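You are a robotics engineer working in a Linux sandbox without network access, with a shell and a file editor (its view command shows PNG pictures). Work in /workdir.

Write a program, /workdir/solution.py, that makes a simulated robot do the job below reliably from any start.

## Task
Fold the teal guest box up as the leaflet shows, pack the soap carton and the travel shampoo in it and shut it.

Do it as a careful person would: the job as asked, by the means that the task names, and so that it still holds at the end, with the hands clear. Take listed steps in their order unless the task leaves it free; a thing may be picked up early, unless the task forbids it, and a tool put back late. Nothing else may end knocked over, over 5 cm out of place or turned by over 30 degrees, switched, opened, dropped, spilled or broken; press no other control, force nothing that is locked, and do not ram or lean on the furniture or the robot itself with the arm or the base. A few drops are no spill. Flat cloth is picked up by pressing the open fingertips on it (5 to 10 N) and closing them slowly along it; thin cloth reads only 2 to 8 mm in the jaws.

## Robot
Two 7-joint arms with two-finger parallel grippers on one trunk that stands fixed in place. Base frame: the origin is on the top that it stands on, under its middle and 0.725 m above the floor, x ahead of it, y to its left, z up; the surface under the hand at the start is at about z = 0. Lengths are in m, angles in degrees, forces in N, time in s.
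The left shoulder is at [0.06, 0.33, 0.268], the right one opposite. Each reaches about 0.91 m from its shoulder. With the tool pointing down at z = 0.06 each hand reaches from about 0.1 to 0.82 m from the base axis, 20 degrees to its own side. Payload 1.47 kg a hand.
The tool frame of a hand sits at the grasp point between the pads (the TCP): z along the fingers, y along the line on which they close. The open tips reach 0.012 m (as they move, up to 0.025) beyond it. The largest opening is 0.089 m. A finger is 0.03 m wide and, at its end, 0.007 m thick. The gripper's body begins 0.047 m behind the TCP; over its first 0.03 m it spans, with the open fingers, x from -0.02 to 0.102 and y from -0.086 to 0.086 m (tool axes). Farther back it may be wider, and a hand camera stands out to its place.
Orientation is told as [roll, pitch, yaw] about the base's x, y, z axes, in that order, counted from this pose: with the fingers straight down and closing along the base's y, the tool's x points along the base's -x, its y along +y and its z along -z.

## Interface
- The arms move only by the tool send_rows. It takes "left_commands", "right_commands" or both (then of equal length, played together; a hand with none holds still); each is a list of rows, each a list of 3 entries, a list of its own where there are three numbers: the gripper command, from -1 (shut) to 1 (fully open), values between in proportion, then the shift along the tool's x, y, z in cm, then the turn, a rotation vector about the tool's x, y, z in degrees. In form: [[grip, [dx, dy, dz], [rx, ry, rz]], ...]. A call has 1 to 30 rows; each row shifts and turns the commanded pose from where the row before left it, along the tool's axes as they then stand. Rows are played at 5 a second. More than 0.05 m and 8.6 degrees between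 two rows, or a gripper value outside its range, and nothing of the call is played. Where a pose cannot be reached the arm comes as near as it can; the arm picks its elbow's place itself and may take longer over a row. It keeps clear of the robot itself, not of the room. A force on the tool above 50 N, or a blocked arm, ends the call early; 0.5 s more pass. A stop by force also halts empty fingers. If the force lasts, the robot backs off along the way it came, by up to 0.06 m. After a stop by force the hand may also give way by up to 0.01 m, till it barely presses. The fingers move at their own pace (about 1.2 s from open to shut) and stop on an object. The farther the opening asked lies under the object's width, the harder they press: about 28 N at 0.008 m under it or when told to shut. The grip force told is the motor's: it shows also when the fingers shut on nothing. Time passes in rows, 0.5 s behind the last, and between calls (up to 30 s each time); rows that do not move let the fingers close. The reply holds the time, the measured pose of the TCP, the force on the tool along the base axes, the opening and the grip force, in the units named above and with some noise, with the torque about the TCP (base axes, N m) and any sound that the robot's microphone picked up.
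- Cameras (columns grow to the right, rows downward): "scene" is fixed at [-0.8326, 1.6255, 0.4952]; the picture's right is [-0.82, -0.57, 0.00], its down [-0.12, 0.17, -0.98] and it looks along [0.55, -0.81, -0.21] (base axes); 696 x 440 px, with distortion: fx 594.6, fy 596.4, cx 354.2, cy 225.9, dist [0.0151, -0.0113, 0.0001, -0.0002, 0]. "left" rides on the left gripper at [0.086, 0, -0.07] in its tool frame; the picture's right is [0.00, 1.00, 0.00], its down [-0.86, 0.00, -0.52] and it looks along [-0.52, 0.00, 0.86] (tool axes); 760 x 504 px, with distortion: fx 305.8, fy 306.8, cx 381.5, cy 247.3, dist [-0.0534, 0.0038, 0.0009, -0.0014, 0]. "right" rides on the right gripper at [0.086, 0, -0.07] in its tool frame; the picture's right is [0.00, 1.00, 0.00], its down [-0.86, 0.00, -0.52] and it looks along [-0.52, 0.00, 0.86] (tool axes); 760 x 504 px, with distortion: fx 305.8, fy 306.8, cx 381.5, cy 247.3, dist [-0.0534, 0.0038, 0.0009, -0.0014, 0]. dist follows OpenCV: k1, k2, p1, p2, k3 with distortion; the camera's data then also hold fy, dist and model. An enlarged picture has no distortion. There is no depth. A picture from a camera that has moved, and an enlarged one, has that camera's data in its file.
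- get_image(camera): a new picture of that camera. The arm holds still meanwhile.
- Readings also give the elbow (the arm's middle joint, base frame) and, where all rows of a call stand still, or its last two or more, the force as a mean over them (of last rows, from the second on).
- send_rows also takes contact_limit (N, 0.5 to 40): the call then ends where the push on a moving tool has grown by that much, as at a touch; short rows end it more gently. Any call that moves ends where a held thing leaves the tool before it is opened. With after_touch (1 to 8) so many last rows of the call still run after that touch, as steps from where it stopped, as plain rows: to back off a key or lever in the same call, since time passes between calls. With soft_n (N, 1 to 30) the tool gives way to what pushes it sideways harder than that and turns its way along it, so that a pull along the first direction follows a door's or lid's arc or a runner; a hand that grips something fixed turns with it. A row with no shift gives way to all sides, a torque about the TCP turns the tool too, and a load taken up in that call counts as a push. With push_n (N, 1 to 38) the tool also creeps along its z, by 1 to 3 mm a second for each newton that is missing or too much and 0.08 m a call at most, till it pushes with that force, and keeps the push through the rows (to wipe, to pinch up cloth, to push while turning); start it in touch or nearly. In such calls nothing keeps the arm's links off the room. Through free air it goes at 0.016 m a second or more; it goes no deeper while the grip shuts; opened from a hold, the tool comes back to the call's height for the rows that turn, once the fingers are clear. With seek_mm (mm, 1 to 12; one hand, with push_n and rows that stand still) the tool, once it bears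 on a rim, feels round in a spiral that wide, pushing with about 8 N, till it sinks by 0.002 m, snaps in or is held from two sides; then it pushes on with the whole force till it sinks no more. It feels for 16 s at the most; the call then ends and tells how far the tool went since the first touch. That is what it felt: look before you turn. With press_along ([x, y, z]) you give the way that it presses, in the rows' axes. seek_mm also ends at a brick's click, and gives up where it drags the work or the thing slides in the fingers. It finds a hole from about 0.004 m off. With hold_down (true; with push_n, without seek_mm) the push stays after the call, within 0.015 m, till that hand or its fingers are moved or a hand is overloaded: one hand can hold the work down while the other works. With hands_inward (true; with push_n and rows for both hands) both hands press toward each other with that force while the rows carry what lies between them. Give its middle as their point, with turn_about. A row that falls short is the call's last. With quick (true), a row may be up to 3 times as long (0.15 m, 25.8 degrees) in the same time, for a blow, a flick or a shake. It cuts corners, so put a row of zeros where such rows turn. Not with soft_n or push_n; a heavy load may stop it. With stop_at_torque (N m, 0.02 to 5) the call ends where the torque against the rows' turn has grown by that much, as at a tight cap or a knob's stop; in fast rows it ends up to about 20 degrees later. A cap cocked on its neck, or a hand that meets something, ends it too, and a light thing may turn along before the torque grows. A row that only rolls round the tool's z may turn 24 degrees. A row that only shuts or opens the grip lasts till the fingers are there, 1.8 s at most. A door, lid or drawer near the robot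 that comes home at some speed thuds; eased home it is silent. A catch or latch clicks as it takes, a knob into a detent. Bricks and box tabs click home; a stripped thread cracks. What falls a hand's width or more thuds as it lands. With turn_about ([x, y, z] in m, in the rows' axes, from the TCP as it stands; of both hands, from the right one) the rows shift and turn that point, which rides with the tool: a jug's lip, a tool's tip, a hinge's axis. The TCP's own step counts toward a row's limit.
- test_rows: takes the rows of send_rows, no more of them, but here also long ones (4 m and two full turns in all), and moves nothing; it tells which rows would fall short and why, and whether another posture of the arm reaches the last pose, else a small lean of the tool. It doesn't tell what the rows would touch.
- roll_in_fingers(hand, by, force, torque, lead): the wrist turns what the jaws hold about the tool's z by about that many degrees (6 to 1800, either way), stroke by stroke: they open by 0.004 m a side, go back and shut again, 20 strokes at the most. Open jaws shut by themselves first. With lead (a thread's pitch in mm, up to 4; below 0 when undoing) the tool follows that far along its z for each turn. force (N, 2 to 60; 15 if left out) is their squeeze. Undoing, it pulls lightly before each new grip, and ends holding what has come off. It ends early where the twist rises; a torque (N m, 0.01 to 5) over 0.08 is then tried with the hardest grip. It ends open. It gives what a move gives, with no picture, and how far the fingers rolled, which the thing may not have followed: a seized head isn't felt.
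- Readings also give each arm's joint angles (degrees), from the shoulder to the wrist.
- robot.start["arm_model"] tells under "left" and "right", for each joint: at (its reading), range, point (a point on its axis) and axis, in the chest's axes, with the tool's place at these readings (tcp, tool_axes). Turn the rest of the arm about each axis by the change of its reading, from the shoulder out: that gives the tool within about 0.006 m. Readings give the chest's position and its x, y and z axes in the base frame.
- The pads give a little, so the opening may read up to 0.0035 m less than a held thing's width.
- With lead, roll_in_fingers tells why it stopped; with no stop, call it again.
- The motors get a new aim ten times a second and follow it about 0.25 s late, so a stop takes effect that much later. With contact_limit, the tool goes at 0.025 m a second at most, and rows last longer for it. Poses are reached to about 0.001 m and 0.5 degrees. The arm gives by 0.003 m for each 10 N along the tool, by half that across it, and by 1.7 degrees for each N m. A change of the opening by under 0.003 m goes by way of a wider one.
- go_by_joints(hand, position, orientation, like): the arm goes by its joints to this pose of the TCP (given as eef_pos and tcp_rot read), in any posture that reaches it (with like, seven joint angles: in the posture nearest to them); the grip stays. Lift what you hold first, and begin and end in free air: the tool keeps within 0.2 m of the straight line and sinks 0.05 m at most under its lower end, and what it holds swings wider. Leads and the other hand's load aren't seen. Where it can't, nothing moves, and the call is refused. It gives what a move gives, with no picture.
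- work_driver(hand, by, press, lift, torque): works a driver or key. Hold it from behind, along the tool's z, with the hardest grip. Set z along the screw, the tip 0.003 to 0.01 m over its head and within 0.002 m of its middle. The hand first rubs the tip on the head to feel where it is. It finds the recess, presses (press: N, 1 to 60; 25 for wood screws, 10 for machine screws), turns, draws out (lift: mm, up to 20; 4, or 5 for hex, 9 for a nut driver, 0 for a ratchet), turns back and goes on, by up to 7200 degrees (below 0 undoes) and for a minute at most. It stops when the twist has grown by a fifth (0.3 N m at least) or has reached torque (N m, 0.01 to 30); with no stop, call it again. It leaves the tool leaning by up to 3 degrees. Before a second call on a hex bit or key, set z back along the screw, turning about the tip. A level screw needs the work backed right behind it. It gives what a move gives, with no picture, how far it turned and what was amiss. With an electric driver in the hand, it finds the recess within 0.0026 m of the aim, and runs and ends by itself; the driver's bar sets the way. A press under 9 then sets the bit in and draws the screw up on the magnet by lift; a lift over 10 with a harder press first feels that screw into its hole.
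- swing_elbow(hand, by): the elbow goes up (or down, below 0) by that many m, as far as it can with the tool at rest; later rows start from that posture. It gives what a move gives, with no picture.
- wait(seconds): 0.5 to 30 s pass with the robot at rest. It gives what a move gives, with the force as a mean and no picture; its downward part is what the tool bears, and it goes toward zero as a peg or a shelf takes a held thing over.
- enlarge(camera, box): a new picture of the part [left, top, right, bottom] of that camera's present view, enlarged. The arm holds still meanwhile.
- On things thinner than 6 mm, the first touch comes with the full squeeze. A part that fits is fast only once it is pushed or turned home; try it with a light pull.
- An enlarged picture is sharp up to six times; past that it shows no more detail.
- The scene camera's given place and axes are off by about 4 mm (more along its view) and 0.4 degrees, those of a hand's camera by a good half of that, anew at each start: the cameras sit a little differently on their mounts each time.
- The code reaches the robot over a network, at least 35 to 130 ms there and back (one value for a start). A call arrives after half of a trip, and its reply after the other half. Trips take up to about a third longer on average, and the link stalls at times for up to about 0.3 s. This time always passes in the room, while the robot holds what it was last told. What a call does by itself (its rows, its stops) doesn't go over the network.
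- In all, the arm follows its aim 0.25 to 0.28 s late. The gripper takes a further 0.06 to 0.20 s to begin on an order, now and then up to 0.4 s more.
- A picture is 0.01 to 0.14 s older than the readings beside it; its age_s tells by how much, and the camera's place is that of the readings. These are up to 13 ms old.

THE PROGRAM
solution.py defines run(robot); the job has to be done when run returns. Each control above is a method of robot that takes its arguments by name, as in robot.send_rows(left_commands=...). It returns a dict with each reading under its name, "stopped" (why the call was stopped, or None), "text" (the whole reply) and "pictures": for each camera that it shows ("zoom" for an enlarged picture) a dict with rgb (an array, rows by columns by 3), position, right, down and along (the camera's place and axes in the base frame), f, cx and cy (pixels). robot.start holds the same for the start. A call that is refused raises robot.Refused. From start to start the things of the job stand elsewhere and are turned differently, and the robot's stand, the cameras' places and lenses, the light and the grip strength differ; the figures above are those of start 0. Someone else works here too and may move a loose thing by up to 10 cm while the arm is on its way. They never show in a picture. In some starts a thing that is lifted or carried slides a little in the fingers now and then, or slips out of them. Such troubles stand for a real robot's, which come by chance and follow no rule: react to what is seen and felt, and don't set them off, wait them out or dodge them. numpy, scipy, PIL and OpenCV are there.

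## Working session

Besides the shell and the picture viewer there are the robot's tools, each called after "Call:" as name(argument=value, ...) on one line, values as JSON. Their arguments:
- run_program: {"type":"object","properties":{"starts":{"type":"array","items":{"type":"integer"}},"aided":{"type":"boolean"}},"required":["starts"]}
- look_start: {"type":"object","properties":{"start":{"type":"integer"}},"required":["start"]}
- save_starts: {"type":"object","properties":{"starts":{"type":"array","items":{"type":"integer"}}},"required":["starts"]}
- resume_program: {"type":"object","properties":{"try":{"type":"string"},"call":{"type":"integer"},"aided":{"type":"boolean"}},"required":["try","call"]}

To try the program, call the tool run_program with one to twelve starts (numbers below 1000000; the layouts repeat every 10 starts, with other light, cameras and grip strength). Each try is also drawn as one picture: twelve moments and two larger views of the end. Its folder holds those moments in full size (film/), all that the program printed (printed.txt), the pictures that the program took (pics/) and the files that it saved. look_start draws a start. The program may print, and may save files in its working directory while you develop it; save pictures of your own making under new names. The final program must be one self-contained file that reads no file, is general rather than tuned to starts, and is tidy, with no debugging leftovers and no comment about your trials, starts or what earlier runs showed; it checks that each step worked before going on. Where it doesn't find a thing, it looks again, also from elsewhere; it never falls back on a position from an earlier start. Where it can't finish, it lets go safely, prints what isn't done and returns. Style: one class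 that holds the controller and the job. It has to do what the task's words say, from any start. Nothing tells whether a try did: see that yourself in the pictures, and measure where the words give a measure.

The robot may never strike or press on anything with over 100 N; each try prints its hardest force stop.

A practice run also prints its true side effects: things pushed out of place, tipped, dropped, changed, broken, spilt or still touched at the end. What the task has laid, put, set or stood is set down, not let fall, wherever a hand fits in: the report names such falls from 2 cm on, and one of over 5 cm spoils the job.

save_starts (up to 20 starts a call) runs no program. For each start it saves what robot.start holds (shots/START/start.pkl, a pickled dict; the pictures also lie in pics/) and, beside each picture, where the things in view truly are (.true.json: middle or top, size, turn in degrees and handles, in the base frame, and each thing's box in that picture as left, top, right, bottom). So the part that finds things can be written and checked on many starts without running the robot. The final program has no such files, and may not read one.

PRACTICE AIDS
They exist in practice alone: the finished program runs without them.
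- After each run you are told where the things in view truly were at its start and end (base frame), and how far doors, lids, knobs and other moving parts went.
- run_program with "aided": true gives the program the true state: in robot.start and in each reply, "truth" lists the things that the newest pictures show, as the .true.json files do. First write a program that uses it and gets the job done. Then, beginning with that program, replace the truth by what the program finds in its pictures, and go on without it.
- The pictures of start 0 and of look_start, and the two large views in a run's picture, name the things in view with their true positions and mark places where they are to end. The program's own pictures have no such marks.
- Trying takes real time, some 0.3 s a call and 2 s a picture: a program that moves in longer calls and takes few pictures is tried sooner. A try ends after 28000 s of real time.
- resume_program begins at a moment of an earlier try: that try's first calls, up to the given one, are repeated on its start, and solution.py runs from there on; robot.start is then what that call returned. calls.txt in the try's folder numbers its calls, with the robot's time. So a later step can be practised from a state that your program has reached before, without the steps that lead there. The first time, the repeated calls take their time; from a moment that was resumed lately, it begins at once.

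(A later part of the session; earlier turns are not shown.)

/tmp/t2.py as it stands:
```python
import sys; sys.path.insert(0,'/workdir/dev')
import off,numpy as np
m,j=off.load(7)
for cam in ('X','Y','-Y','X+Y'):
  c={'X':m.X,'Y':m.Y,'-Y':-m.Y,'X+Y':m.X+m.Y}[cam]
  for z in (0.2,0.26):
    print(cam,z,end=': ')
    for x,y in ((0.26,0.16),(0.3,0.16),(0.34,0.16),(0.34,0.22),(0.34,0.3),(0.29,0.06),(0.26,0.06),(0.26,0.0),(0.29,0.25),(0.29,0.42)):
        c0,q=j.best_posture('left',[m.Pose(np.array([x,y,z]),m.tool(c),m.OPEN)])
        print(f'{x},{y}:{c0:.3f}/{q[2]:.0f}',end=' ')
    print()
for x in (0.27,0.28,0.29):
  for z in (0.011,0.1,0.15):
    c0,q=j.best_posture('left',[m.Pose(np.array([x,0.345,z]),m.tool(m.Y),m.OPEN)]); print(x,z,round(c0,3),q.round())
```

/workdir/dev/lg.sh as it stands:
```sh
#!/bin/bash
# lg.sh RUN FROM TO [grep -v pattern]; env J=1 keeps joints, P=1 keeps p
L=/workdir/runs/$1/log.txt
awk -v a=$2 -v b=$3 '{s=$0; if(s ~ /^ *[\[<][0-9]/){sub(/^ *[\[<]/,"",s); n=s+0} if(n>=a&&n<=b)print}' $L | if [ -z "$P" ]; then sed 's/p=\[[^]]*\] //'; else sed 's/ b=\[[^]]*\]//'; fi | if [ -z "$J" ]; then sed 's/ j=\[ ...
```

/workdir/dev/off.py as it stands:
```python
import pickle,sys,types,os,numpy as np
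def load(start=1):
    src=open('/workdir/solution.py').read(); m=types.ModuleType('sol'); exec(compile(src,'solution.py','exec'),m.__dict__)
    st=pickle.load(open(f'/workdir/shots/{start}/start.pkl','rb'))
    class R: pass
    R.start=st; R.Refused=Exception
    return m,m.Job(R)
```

```bash
cd /workdir; W=190 dev/lg.sh 041_start103 305 345; echo; W=190 dev/lg.sh 041_start117 235 275; echo;  W=190 dev/lg.sh 041_start108 340 382
```

```text
305 let_go<raise_back<lock_walls r b=[-90.4 19.2 85.] e=[0.3 -0.2 0.8]/0 F=[1.0,-0.5,1.0] w=34.9 
306 rise<raise_back<lock_walls r b=[-91.1 19.3 120.3] e=[0.2 -0.9 0.3]/0 F=[0.3,-0.4,0.2] w=34.9 
307 raise_back<lock_walls l b=[87.4 30. 28.8] e=[-0.5 0.4 1.]/0 F=[0.4,-0.6,-0.2] w=1.8 
308 rise<travel<roll_side r b=[-91.2 19.5 133.3] e=[0. -1. 0.3]/0 F=[-0.3,-0.8,-0.1] w=34.9 
309 travel<roll_side<lock_side r b=[-129.9 -1.4 54.3] e=[1.4 -0. 1.3]/0 F=[-0.2,-0.4,0.5] w=88.4 
310 roll_side<lock_side<lock_walls r b=[-76.3 1.8 66.1] e=[-1.8 -0.5 -0.2]/0 F=[0.9,-0.7,-0.3] w=48.4 
 <311> outer up: box=[0.29,-0.021,0.003] yaw=92.0 tilt=1 BW=88 LBE=90 LFE=91 LIW=15 LOW=89 LWT=44 RBE=90 RFE=88 RIW=14 ROW=25 RWT=49
312 roll_side<lock_side<lock_walls r b=[-80.7 -1.7 22.1] e=[1.6 1.9 10.1]/0 F=[0.8,0.3,0.9] w=27.6 row 28 (right hand): the held thing left the tool
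313 roll_side<lock_side<lock_walls r b=[-82.3 -1.2 15.3] e=[1.2 0.2 3.3]/0 F=[2.0,-2.5,5.1] w=20.5 
314 roll_side<lock_side<lock_walls r b=[-89.1 0.1 12.2] e=[-0. -0.9 0.2]/0 F=[1.7,-0.9,0.1] w=7.5 
315 roll_side<lock_side<lock_walls r b=[-88.5 -0.1 20.3] e=[0.1 -1.1 -1.7]/1 F=[1.5,-3.2,0.8] w=6.9 O=[-1 3 0] row 8 (right hand): the held thing left the tool
316 roll_side<lock_side<lock_walls r b=[-88. 0. 21.8] e=[0. -0.6 -0.2]/0 F=[2.6,-3.7,-0.8] w=6.9 O=[-2 4 1] 
317 roll_side<lock_side<lock_walls r b=[-87. -1.1 12.1] e=[1.1 0.4 2.1]/1 F=[1.1,-2.8,5.6] w=6.4 O=[-2 4 -1] 
 <318> pulled: box=[0.289,-0.018,0.002] yaw=92.0 tilt=0 BW=89 LBE=90 LFE=90 LIW=104 LOW=90 LWT=76 RBE=91 RFE=88 RIW=14 ROW=25 RWT=49
319 set_gap<let_go<roll_side r b=[-86.3 0.2 10.2] e=[-0.2 1.1 0.2]/0 F=[0.6,0.3,1.1] w=30.0 
320 let_go<roll_side<lock_side r b=[-86.4 0.2 71.7] e=[-0.2 1. 1.7]/0 F=[-0.2,-0.1,0.7] w=30.0 
 <321> lock_side: box=[0.291,-0.021,0.002] yaw=92.0 tilt=1 BW=88 LBE=90 LFE=90 LIW=103 LOW=90 LWT=76 RBE=90 RFE=88 RIW=14 ROW=25 RWT=49
 (321) ok 43/57(52) err 0.6 2.7 -0.5 r-+14 i--13 be+-6 
322 rise<travel<press_rim r b=[-85.7 -3.9 80.2] e=[-0.1 0.9 0.2]/0 F=[-0.1,0.4,-0.6] w=30.0 
323 travel<press_rim<lock_side r b=[-87.6 0.9 68.4] e=[-0.9 0.4 0.4]/0 F=[-0.8,-0.1,0.9] w=59.9 
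324 press_rim<lock_side<lock_walls r b=[-86.2 -0.7 59.3] e=[0.6 1.8 6.3]/0 F=[-6.0,-1.1,15.0] w=61.8 
 <325> pressed: box=[0.291,-0.02,0.002] yaw=92.0 tilt=1 BW=89 LBE=90 LFE=90 LIW=92 LOW=90 LWT=87 RBE=90 RFE=88 RIW=14 ROW=25 RWT=49
 <325> MISHAP the tabs of a side wall did not click home
326 set_gap<hands_off l b=[88.1 28.4 27.7] e=[0.5 -0.2 -0.]/0 F=[0.0,-1.5,0.0] w=34.8 O=[-5 0 15] heard: click,click
327 rise<hands_off l b=[89.4 27.8 222.7] e=[1.1 1.2 0.5]/0 F=[0.8,-0.2,0.2] w=34.8 O=[-4 0 14] 
328 by_joints<true_up<rise l b=[88.6 29.1 222.8] e=[-0.2 0.3 0.6]/0 F=[-1.1,0.6,-0.4] w=34.8 O=[-3 0 14] 
329 rise<hands_off r b=[-86.9 -0.6 78.9] e=[-0.3 -1.1 -143.2]/0 F=[-0.5,0.7,1.3] w=61.0 row 3 (right hand): the held thing left the tool
330 rise<hands_off r b=[-88.5 0.5 220.] e=[-1.3 -2.7 -2.1]/0 F=[0.1,0.4,-0.3] w=59.8 
331 by_joints<true_up<rise r b=[-86.2 -0.7 222.3] e=[-0.2 -0.4 0.2]/0 F=[1.0,-0.1,0.1] w=59.8 
332 travel<survey l b=[181.8 -15.3 241.9] e=[-1.1 1.7 1.9]/0 F=[-0.3,0.1,-0.3] w=88.8 
333 travel<survey r b=[-140. -8.1 240.1] e=[0.1 -0.3 0.1]/0 F=[0.0,0.2,-0.4] w=89.0 
 <334> survey: box=[0.292,-0.021,0.001] yaw=92.0 tilt=0 LBE=90 LFE=90 LIW=92 LOW=90 LWT=88 L=-41 RFE=88 RIW=14 RWT=44
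 <335> survey: box=[0.292,-0.021,0.001] yaw=92.0 tilt=0 LBE=90 LFE=90 LIW=92 LOW=90 LWT=88 L=-41 RFE=88 RIW=14 RWT=44
336 by_joints<true_up<rise l b=[179.8 -16.3 240.1] e=[-0.1 -0.3 0.1]/0 F=[-0.2,-0.6,-0.1] w=88.8 
 <route left [0.001]
337 by_joints<travel<survey l b=[160.8 -5.9 240.6] e=[0. 0.4 0.6]/0 F=[-0.4,-0.3,0.5] w=88.8 
338 travel<survey l b=[160.5 -6.6 221.9] e=[0.7 0.1 -0.3]/0 F=[-0.4,0.2,0.0] w=88.8 
339 travel<survey r b=[-120.2 2.3 222.2] e=[-0.9 -0.7 0.]/0 F=[0.5,0.4,0.7] w=89.0 
 <340> survey: box=[0.292,-0.021,0.001] yaw=92.0 tilt=0 LBE=90 LFE=90 LIW=92 LOW=90 LWT=88 L=-41 RFE=88 RIW=14 RWT=44
 <341> survey: box=[0.292,-0.021,0.001] yaw=92.0 tilt=0 LBE=90 LFE=90 LIW=92 LOW=90 LWT=88 L=-41 RFE=88 RIW=14 RWT=44
 <find_box [np.float64(0.87),np.float64(0.87)]
 (341) survey err 0.6 -0.4 -0.0 fe--5 be--13 r--19 i--6 soap:[2 0] shampoo:[3 0] 
342 travel<hold_down<pin_for l b=[50.8 -0.9 90.2] e=[1. -0.5 0.2]/0 F=[-0.1,-0.2,-0.2] w=0.0 
343 hold_down<pin_for<crease_rim l b=[51.1 -2.3 6.8] e=[2.3 -0.2 -1.2]/0 F=[-0.3,-0.1,-0.4] w=0.0 
344 touch_down<hold_down<pin_for l b=[50.6 -1.1 1.8] e=[1.1 -0.7 4.8]/0 F=[-0.3,-0.9,1.3] w=0.0 row 4 (left hand): touch
345 press_on<hold_down<pin_for l b=[50.6 -1.2 1.6] e=[1.2 -0.8 3.]/0 F=[-2.0,1.9,8.0] w=0.0 

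235 rise<travel<roll_side l b=[89.1 20.6 133.1] e=[-0.2 0.1 -0.2]/0 F=[-0.2,0.3,-0.2] w=34.7 O=[0 -1 3] 
236 travel<roll_side<lock_side l b=[129.2 0.2 54.3] e=[-0.2 -0.4 0.9]/0 F=[0.0,0.0,0.1] w=88.4 
237 roll_side<lock_side<lock_walls l b=[75.7 0.3 66.4] e=[-0.3 -0.2 0.2]/0 F=[0.6,0.5,-0.7] w=47.6 
 <238> outer up: box=[0.294,-0.005,0.001] yaw=90.0 tilt=0 BW=89 LBE=90 LFE=88 LIW=17 LOW=22 LWT=46 RBE=89 RFE=89 RIW=17 ROW=88 RWT=42
239 roll_side<lock_side<lock_walls l b=[80. -1.7 25.8] e=[1.7 -2.5 13.8]/0 F=[-0.1,-0.9,1.6] w=23.9 row 25 (left hand): the held thing left the tool
240 roll_side<lock_side<lock_walls l b=[83. 0.2 12.] e=[-0.2 0.5 0.]/0 F=[-0.7,-1.3,0.2] w=20.8 
241 roll_side<lock_side<lock_walls l b=[89. 0.8 11.9] e=[-0.8 0.7 -0.1]/0 F=[-1.0,0.3,-0.5] w=6.5 row 7 (left hand): the held thing left the tool
242 roll_side<lock_side<lock_walls l b=[89. 0.2 12.6] e=[-0.2 0.8 0.6]/0 F=[1.1,1.3,-0.3] w=6.4 O=[-2 -2 2] 
243 roll_side<lock_side<lock_walls l b=[87.8 0.2 21.7] e=[-0.2 0.4 -0.3]/0 F=[1.2,2.9,-0.3] w=6.7 O=[-2 -2 0] 
244 roll_side<lock_side<lock_walls l b=[87.7 -0.8 11.8] e=[0.8 0.2 1.8]/0 F=[-1.0,2.2,3.4] w=6.4 O=[-2 -3 0] 
 <245> pulled: box=[0.293,-0.006,0.001] yaw=90.0 tilt=0 BW=89 LBE=90 LFE=88 LIW=17 LOW=22 LWT=46 RBE=90 RFE=90 RIW=106 ROW=90 RWT=74
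246 set_gap<let_go<roll_side l b=[87.4 -0.7 10.5] e=[0.7 -0.1 0.5]/0 F=[0.4,0.9,0.0] w=30.3 
247 let_go<roll_side<lock_side l b=[87.5 0.6 69.8] e=[-0.6 -0. -0.2]/0 F=[-0.2,0.2,-0.3] w=30.3 
 <248> lock_side: box=[0.294,-0.005,0.001] yaw=90.0 tilt=0 BW=89 LBE=90 LFE=88 LIW=17 LOW=22 LWT=46 RBE=90 RFE=90 RIW=105 ROW=90 RWT=74
 (248) ok 44/58(56) err 0.6 2.8 -0.1 be--8 r++16 i+-15 
249 rise<travel<press_rim l b=[87.3 -3.4 80.6] e=[-0. -0. 0.6]/0 F=[0.9,0.0,0.4] w=30.3 
250 travel<press_rim<lock_side l b=[87.6 -0. 68.4] e=[0. -0.4 0.4]/0 F=[-0.7,1.0,0.0] w=60.3 
251 press_rim<lock_side<lock_walls l b=[86.7 -1. 59.2] e=[1. -1.4 6.2]/0 F=[-4.2,1.3,17.5] w=61.9 
 <252> pressed: box=[0.294,-0.005,0.001] yaw=90.0 tilt=0 BW=89 LBE=90 LFE=88 LIW=17 LOW=22 LWT=46 RBE=90 RFE=91 RIW=92 ROW=90 RWT=87
 <252> MISHAP the tabs of a side wall did not click home
253 set_gap<hands_off r b=[-89.1 30.5 27.6] e=[-0.1 -0.2 -0.2]/0 F=[0.0,-0.6,-0.5] w=35.4 O=[-4 2 18] 
254 rise<hands_off l b=[87.9 0.3 84.3] e=[-1.3 1.3 -139.6]/0 F=[-0.5,0.7,0.0] w=58.8 row 3 (left hand): the held thing left the tool
255 rise<hands_off l b=[87.5 0.7 223.7] e=[-1.7 0.9 -0.2]/0 F=[-0.5,-0.4,-0.2] w=59.6 
256 by_joints<true_up<rise l b=[85.8 -0.2 224.6] e=[-0.8 -0.8 0.7]/0 F=[0.4,-0.9,-0.5] w=59.6 
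257 rise<hands_off r b=[-89.5 31.3 222.7] e=[-0.9 -0.7 -1.3]/0 F=[0.3,-0.6,0.1] w=35.4 
258 by_joints<true_up<rise r b=[-88.7 30.9 224.5] e=[-0.5 0.2 0.6]/0 F=[-0.8,-0.6,-0.6] w=35.4 
259 travel<survey l b=[164.3 -8.3 239.9] e=[-0.2 -0.1 -0.1]/0 F=[0.3,-0.6,0.2] w=88.8 
260 travel<survey r b=[-155.7 -8.7 240.1] e=[-0.4 -0.1 0.1]/0 F=[-0.3,0.4,0.8] w=88.7 
 <261> survey: box=[0.294,-0.005,0.001] yaw=90.0 tilt=0 LBE=85 LFE=88 LIW=17 LWT=45 L=-38 RFE=90 RIW=92 ROW=90 RWT=87
 <262> survey: box=[0.294,-0.005,0.001] yaw=90.0 tilt=0 LBE=85 LFE=88 LIW=17 LWT=45 L=-38 RFE=90 RIW=92 ROW=90 RWT=87
 <route left [0.001]
263 by_joints<travel<survey l b=[144.1 1.5 240.2] e=[-0.1 -0.3 0.2]/0 F=[0.3,0.4,0.2] w=88.8 
264 travel<survey l b=[144.1 1.6 224.5] e=[-0.2 -0.3 0.5]/0 F=[0.3,-0.3,-0.5] w=88.8 
265 travel<survey r b=[-135.7 1.7 223.6] e=[-0.7 -0.1 -0.4]/0 F=[-0.3,0.2,-0.6] w=88.7 
 <266> survey: box=[0.294,-0.005,0.001] yaw=90.0 tilt=0 LBE=85 LFE=88 LIW=17 LWT=45 L=-38 RFE=90 RIW=92 ROW=90 RWT=87
 <267> survey: box=[0.294,-0.005,0.001] yaw=90.0 tilt=0 LBE=85 LFE=88 LIW=17 LWT=45 L=-38 RFE=90 RIW=92 ROW=90 RWT=87
 <find_box [np.float64(0.84),np.float64(0.84)]
 (267) survey err -0.2 -0.4 0.2 fe+-5 r+-16 i+-6 soap:[0 -1] shampoo:[1 0] 
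268 travel<hold_down<pin_for r b=[-51.8 0.3 89.2] e=[-0.3 -0.4 -0.8]/0 F=[-0.2,0.2,-1.3] w=0.3 
269 hold_down<pin_for<crease_rim r b=[-50.7 -0.1 6.1] e=[0. 0.7 -1.9]/0 F=[0.2,0.4,-0.3] w=0.3 
270 touch_down<hold_down<pin_for r b=[-50.7 -0.2 1.8] e=[0.2 0.7 4.8]/0 F=[0.0,0.1,-0.3] w=0.3 row 4 (right hand): touch
271 press_on<hold_down<pin_for r b=[-50.7 -0.3 1.6] e=[0.3 0.7 3.5]/0 F=[-1.1,-0.8,8.5] w=0.3 
272 press_on<hold_down<pin_for r b=[-50.7 -0.4 1.4] e=[0.4 0.7 3.3]/0 F=[-4.8,-4.0,18.4] w=0.3 
273 travel<crease_rim<mend l b=[88.5 0.5 78.8] e=[-0.5 0.3 0.9]/0 F=[-0.3,0.7,0.2] w=88.8 O=[-4 -3 18] 
274 crease_rim<mend<lock_walls l b=[93.2 0.5 78.5] e=[-0.5 -0.1 0.6]/0 F=[0.1,-0.5,-0.1] w=0.0 O=[-5 -5 20] 
275 set_gap<grip_card<crease_rim l b=[93.2 0.5 78.5] e=[-0.5 -0.1 0.6]/0 F=[0.1,0.8,0.0] w=0.0 O=[-4 -4 18] 
 <275> MISHAP the fingers missed the card

340 let_go<roll_side<lock_side r b=[-88. 0.1 70.2] e=[-0.1 -0.2 0.2]/0 F=[0.4,0.1,-0.5] w=30.0 
 <341> lock_side: box=[0.288,-0.008,0.001] yaw=92.0 tilt=0 BW=89 LBE=90 LFE=90 LIW=102 LOW=90 LWT=77 RBE=90 RFE=85 RIW=14 ROW=26 RWT=49
 (341) ok 48/59(56) err -0.3 2.9 -0.9 r-+13 i--12 be+-6 
342 rise<travel<press_rim r b=[-88.4 -4.1 80.7] e=[0. 0. 0.7]/0 F=[1.4,-0.1,-0.5] w=30.0 
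343 travel<press_rim<lock_side r b=[-88.2 -0.3 68.1] e=[0.3 -0.2 0.1]/0 F=[0.0,-0.4,-0.1] w=59.8 
344 press_rim<lock_side<lock_walls r b=[-87. -0.9 59.3] e=[0.9 1. 6.3]/0 F=[-3.8,-1.8,15.5] w=62.6 heard: click,click
 <345> pressed: box=[0.288,-0.008,0.001] yaw=92.0 tilt=0 BW=89 LBE=90 LFE=91 LIW=92 LOW=90 LWT=87 RBE=90 RFE=85 RIW=14 ROW=26 RWT=49
346 set_gap<let_go<lock_walls l b=[88.3 29.9 27.5] e=[-0.7 -0. -0.2]/0 F=[0.1,0.1,-0.2] w=34.7 O=[-5 -2 14] 
347 let_go<lock_walls l b=[88.4 3.4 81.2] e=[-1.4 -0.1 -0.]/0 F=[-0.1,0.5,-0.1] w=34.7 O=[-4 -2 15] 
348 rise<travel<roll_side l b=[87.6 2.8 134.2] e=[-0.8 -0.9 0.2]/1 F=[0.4,-0.4,-0.1] w=34.7 O=[-3 -2 15] 
349 travel<roll_side<lock_side l b=[88.4 2.8 134.3] e=[-0.8 -0.1 0.3]/0 F=[-0.3,-0.6,-0.6] w=88.8 O=[-4 -1 14] 
 <route left [0.001]
350 by_joints<travel<roll_side l b=[129.4 -0.1 133.5] e=[0.1 -0. -0.5]/0 F=[-1.3,-0.4,-0.6] w=88.8 O=[-3 -1 15] 
351 travel<roll_side<lock_side l b=[130.1 0.4 54.] e=[-0.5 0.7 0.]/0 F=[0.7,0.1,-0.2] w=88.8 O=[-3 -1 14] 
352 roll_side<lock_side<lock_walls l b=[76. -0.4 66.] e=[0.4 0.2 -0.3]/0 F=[0.0,1.5,-0.9] w=48.2 O=[-3 -2 14] 
 <353> outer up: box=[0.289,-0.008,0.001] yaw=92.0 tilt=0 BW=89 LBE=90 LFE=91 LIW=92 LOW=90 LWT=87 RBE=89 RFE=89 RIW=16 ROW=88 RWT=44
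354 roll_side<lock_side<lock_walls l b=[79.4 -0.4 33.3] e=[0.4 -3.1 21.3]/1 F=[0.0,0.7,0.9] w=25.5 O=[2 -2 5] row 21 (left hand): the held thing left the tool
355 roll_side<lock_side<lock_walls l b=[81.9 0.1 13.2] e=[-0.1 -0.6 1.2]/0 F=[0.5,-0.5,0.9] w=20.4 O=[0 0 3] 
356 roll_side<lock_side<lock_walls l b=[87.3 -0. 12.8] e=[0. -1. 0.8]/0 F=[0.2,0.6,-0.7] w=6.3 row 7 (left hand): the held thing left the tool
357 roll_side<lock_side<lock_walls l b=[87.7 -0.7 12.6] e=[0.7 -0.5 0.6]/0 F=[-1.3,0.3,4.3] w=6.3 
358 roll_side<lock_side<lock_walls l b=[89. -0.8 22.1] e=[0.8 0.3 0.1]/0 F=[-0.2,-0.6,0.4] w=6.3 
359 roll_side<lock_side<lock_walls l b=[88.6 -0.8 10.] e=[0.8 -0.2 0.]/0 F=[0.1,-2.2,-1.5] w=8.0 O=[-2 0 3] heard: click,click
 <360> pulled: box=[0.29,-0.009,0.001] yaw=91.0 tilt=0 BW=89 FW=84 LBE=90 LFE=90 LIW=92 LOW=90 LWT=87 RBE=90 RFE=90 RIW=93 ROW=90 RWT=88
361 set_gap<let_go<roll_side l b=[89. -0.1 10.1] e=[0.1 0.2 0.1]/0 F=[-0.3,0.1,0.4] w=30.5 
362 let_go<roll_side<lock_side l b=[88.9 0.8 71.] e=[-0.8 0.1 1.]/0 F=[-0.6,0.4,0.0] w=30.5 
 <363> lock_side: box=[0.289,-0.009,0.001] yaw=91.0 tilt=0 LBE=90 LFE=90 LIW=92 LOW=90 LWT=87 RBE=90 RFE=90 RIW=93 ROW=90 RWT=87
 (363) REJ 27/50(49) err 0.4 3.0 0.1 
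 <363> MISHAP the box does not look as it should
364 rise<hands_off l b=[89. 0.3 222.8] e=[0.5 0.1 -0.6]/0 F=[0.6,-0.2,0.3] w=30.5 
365 rise<hands_off r b=[-85.7 -1.4 223.2] e=[-0.3 0.7 -0.2]/0 F=[0.6,0.5,-0.4] w=60.1 
366 travel<survey l b=[169.3 -19.3 239.2] e=[1.1 0.8 -0.8]/0 F=[0.2,-0.5,0.8] w=89.0 
367 travel<survey r b=[-151.4 -11.1 240.6] e=[-0.9 0. 0.6]/0 F=[-0.3,0.2,0.4] w=88.4 
 <368> survey: box=[0.289,-0.009,0.001] yaw=91.0 tilt=0 LBE=90 LFE=90 LIW=92 LOW=90 LWT=87 L=-42 RFE=90 RIW=93 ROW=90 RWT=87
 <369> survey: box=[0.289,-0.009,0.001] yaw=91.0 tilt=0 LBE=90 LFE=90 LIW=92 LOW=90 LWT=87 L=-42 RFE=90 RIW=93 ROW=90 RWT=87
 <route left [0.001]
370 by_joints<travel<survey l b=[149. -7.7 239.7] e=[-0.1 0.3 -0.3]/0 F=[0.2,-0.9,0.6] w=89.0 
371 travel<survey l b=[148.7 -8.1 223.6] e=[0.3 0. 0.2]/0 F=[-0.4,-0.6,-0.3] w=89.0 
372 travel<survey r b=[-131. -1.7 222.7] e=[-0.6 0.2 -0.7]/0 F=[0.4,-0.1,0.6] w=88.4 
 <373> survey: box=[0.289,-0.009,0.001] yaw=91.0 tilt=0 LBE=90 LFE=90 LIW=92 LOW=90 LWT=87 L=-42 RFE=90 RIW=93 ROW=90 RWT=87
 <374> survey: box=[0.289,-0.009,0.001] yaw=91.0 tilt=0 LBE=90 LFE=90 LIW=92 LOW=90 LWT=87 L=-42 RFE=90 RIW=93 ROW=90 RWT=87
 <find_box [np.float64(0.88),np.float64(0.85)]
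 (374) survey err -0.5 0.2 -0.3 r+-22 i+-7 soap:[0 -1] shampoo:[6 4] 
375 travel<press_rim<crease_rim r b=[-88.5 1.1 66.7] e=[-1.1 -0.5 -1.3]/0 F=[0.5,0.1,0.1] w=59.7 
376 press_rim<crease_rim<mend r b=[-86.8 -0.9 59.] e=[0.9 1.2 6.]/0 F=[-2.8,-4.0,16.9] w=62.1 
 <377> pressed: box=[0.289,-0.009,0.001] yaw=91.0 tilt=0 BW=89 FW=84 LBE=90 LFE=91 LIW=92 LOW=90 LWT=88 L=-42 RIW=93 ROW=90 RWT=87
 <route left [0.001]
378 by_joints<travel<crease_rim l b=[86.3 0.2 152.6] e=[-0.2 -0.4 -0.3]/0 F=[-0.2,0.5,-0.4] w=89.0 O=[-3 -4 17] 
379 travel<crease_rim<mend l b=[86.2 1.4 79.1] e=[-1.4 -0.6 1.2]/0 F=[-1.3,-0.4,0.8] w=89.0 O=[-3 -4 17] 
380 crease_rim<mend<lock_walls l b=[93.2 -0.3 78.9] e=[0.3 0.3 1.]/0 F=[-0.3,0.0,0.2] w=0.0 O=[-4 -3 17] 
381 set_gap<grip_card<crease_rim l b=[93.2 -0.3 78.9] e=[0.3 0.3 1.]/0 F=[-0.3,-1.1,0.1] w=0.0 O=[-2 -2 17] 
 <381> MISHAP the fingers missed the card
382 rise<hands_off l b=[92.6 0.4 213.2] e=[-0.7 -0.6 -0.8]/0 F=[0.7,-0.3,1.3] w=0.0 O=[-3 -3 17] CROWD0=0.005 
```

```bash
cd /workdir; cat dev/v/t2.py; cat dev/v/ov2.py; ls dev/v; grep -h "lock_side:\|put_in_box:\|lock_walls:\|release:" -A1 runs/041_start10[024567]/log.txt runs/041_start127/log.txt | grep "^   (" | cut -c1-110
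```

```text
import sys; sys.path[:0]=['/workdir/dev/v']
from lab import *
from multiprocessing import Pool
PEEK={'survey','pushed','swept','raised','clamped','bent','beside','outer up','shut','pulled','pressed','tuck','ajar','bending','entered','released'}
def one(r):
    j=job(r); L=looks(r); F=[f for f in L if meta(f)['tag']=='survey']; out=[]
    V=[view(j,f) for f in F]; t=time.process_time(); ok=j.find_box(V); t1=time.process_time()-t
    T=truth(meta(F[-1]))[0]; e=(j.place()-T)*[1000,1000,1]; t=time.process_time(); its=[j.find_item(V,k) for k in m.ITEMS]
    out.append(f'{r} n={len(V)} find_box {ok} {e} {t1:.1f}s items {its} {time.process_time()-t:.1f}s')
    prev=meta(F[-1]); rej=[]; n=0; ts=[]
    for f in L:
        d=meta(f)
        if d['tag'] in PEEK: continue
        j.centre,j.axes,j.folds=d['centre'].copy(),d['axes'],dict(d['folds'])
        before=truth(prev)[1]; before={k:before[k] if abs(before[k]-j.folds[k])>1e-6 else j.folds[k] for k in before}
        j.locked=[s for s in(1,-1) if before['inner',s]>80 and before['rim',s]>80 and before['outer',s]>80]
        j.last_seen=before; prev=d; got=[]; j.dbg_look=lambda *a:got.append(a); v=view(j,f,d); n+=1
        if not j.look(v):
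            t=time.process_time(); ok=j.find_box([v]); t=time.process_time()-t
            T,Fo,S=truth(d); e=(j.place()-T)*[1000,1000,1]
            out.append(f"    REJ {f[-3:]} {d['tag']} {got[0]} -> {ok} {t:.1f}s {e} "+' '.join(f'{short(k)}{j.folds[k]-Fo[k]:+.0f}({Fo[k]:.0f})' for k in S if abs(j.folds[k]-Fo[k])>6))
    return '\n'.join(out)+f'\n    {n} looks'
if __name__=='__main__':
    R=sum((runs(a+'*') for a in sys.argv[1:]),[])
    for o in Pool(2).imap(one,R): print(o)
import sys; sys.path[:0]=['/workdir/dev/v']
from lab import *
# ov2.py RUN_start:n[:t|e] ...   fitted (default), t = truth, e = expected
def load(run,n):
    j=job(run); f=f'/workdir/runs/{run}/looks/{int(n):03d}'; d=meta(f)
    j.centre,j.axes,j.folds,j.last_seen,j.mounts,j.locked=d['centre'],d['axes'],dict(d['folds']),dict(d['last_seen']),d['mounts'],d['locked']
    j.items={k:m.Item(*v) for k,v in d['items'].items()}
    return j,f,d,view(j,f,d)
if __name__=='__main__':
    ims=[]
    for a in sys.argv[1:]:
        run,n,*k=a.split(':'); j,f,d,v=load(run,n)
        if k==['t']: set_truth(j,d)
        elif not k: print(a,j.follow_box([v]),j.place()*[1000,1000,1],{short(k):round(x) for k,x in j.folds.items() if abs(x)>2})
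        ims.append(overlay(j,f,v))
    sheet(ims,c=1 if len(ims)==1 else 2,W=1520)
acc.py
bad.py
data.py
hand.py
it0.py
it1.py
it2.py
it3.py
it4.py
it5.py
it6.py
lab.py
mv.py
ov.py
ov2.py
surv.py
syn.py
t2.py
track.py
   (30) REJ 0/0(0) err 0.5 -0.8 0.7  {'shampoo'}
   (313) ok 48/55(52) err 0.3 1.6 0.2 be--6 r++11 i+-11 
   (333) ok 32/53(57) err -0.4 1.4 0.1  
   (340) ok 82/101(100) err -0.0 0.3 -0.0  
   (356) ok 52/77(79) err 0.6 2.2 0.3  {'soap'}
   (362) ok 52/74(76) err 0.4 3.3 0.2  {'soap'}
   (378) ok 48/75(75) err 0.3 3.0 0.3  {'shampoo'}
   (383) ok 44/68(69) err 0.8 3.0 0.3  {'shampoo'}
   (33) REJ 0/0(0) err 0.5 1.2 0.3  {'soap'}
   (268) ok 45/52(51) err 0.9 -0.2 0.1 be--8 r--7 i-+6 
   (292) ok 32/52(55) err 0.8 0.2 0.0  
   (299) ok 78/100(100) err 0.6 0.8 -0.3  
   (317) ok 44/69(70) err 1.2 -0.1 -0.0  {'soap'}
   (323) ok 43/68(68) err 1.2 -0.2 -0.0  {'soap'}
   (343) ok 67/77(78) err 0.2 0.5 -0.2  {'shampoo'}
   (357) ok 58/81(81) err 0.5 0.3 -0.2  {'shampoo'}
   (362) ok 52/75(75) err 0.9 0.2 -0.2  {'shampoo'}
   (60) REJ 0/0(0) err 0.7 0.2 -0.3  {'shampoo'}
   (299) ok 46/52(53) err 0.6 0.7 -0.1 be--8 r++12 i+-12 
   (319) ok 36/57(53) err -0.4 1.3 -0.2  
   (326) ok 80/99(100) err -0.2 0.2 -0.0  
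   (363) ok 72/78(78) err 1.1 -1.4 0.1  {'soap'}
   (374) ok 47/78(80) err 0.0 -1.0 0.1  {'soap'}
   (379) ok 47/77(78) err 0.6 -0.6 0.2  {'soap'}
   (393) ok 49/74(75) err -0.6 0.7 0.0  {'shampoo'}
   (398) ok 44/70(70) err -0.5 0.7 0.1  {'shampoo'}
   (83) ok 182/198(197) err 1.1 -0.8 -0.6  {'shampoo'}
   (349) ok 47/57(55) err -0.1 1.9 -0.6 r-+15 i--14 be+-6 
   (370) ok 31/49(52) err 0.5 1.0 0.1  
   (378) ok 80/101(101) err -0.1 1.5 0.2  
   (396) REJ 0/0(0) err -0.1 1.5 0.2  {'soap', 'box'}
   (426) ok 52/74(74) err 0.3 0.0 0.1  {'soap'}
   (432) ok 49/73(73) err -0.2 0.4 -0.1  {'soap'}
   (446) ok 56/79(79) err 0.2 0.1 -0.1  {'shampoo'}
   (452) ok 46/70(70) err 0.2 0.4 -0.1  {'shampoo'}
   (47) REJ 0/0(0) err 0.0 -0.1 0.5  {'soap'}
   (273) ok 45/55(58) err -0.4 1.3 0.3 be+-6 
   (293) ok 29/49(51) err 0.8 2.8 0.7  
   (300) ok 76/95(95) err 0.4 0.9 0.9  
   (315) ok 44/78(79) err -0.4 1.3 0.7  {'soap'}
   (320) ok 45/72(72) err -0.3 0.9 0.7  {'soap'}
   (341) REJ 0/0(0) err -0.3 0.9 0.7  {'shampoo'}
   (356) ok 54/81(79) err -0.2 -0.4 0.8  {'shampoo'}
   (361) ok 47/72(72) err 0.0 -0.5 0.8  {'shampoo'}
   (26) REJ 0/0(0) err -0.1 -0.0 -0.6  {'soap'}
   (249) ok 45/52(50) err 0.4 1.8 -0.1 be--7 r++11 i+-10 
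   (270) ok 34/56(56) err -1.6 2.2 -0.5  
   (278) ok 82/101(101) err -1.2 0.7 -0.5  
   (294) ok 44/69(70) err -1.8 1.3 -0.3  {'soap'}
   (300) ok 45/70(70) err -1.7 2.3 -0.4  {'soap'}
   (348) REJ 0/0(0) err -0.8 -0.7 -0.3  {'shampoo'}
   (360) ok 51/76(76) err -0.2 -0.9 -0.3  {'shampoo'}
   (365) ok 50/73(73) err -0.3 -0.2 -0.2  {'shampoo'}
   (26) REJ 0/0(0) err -0.3 0.2 -0.7  {'soap'}
   (249) ok 43/51(51) err -0.6 2.6 -0.3 be--8 r++14 i+-13 
   (270) ok 31/52(55) err -1.9 3.6 -0.8  
   (277) ok 74/96(97) err -1.7 0.6 -0.5  
   (293) ok 47/75(74) err -2.0 1.3 -0.3  {'soap'}
   (299) ok 44/69(69) err -1.8 1.3 -0.2  {'soap'}
   (321) REJ 0/0(0) err -1.8 1.3 -0.2  {'shampoo'}
   (333) ok 57/81(76) err -0.7 1.9 -0.3  {'shampoo'}
   (338) ok 47/71(75) err -0.9 2.8 -0.1  {'shampoo'}
```

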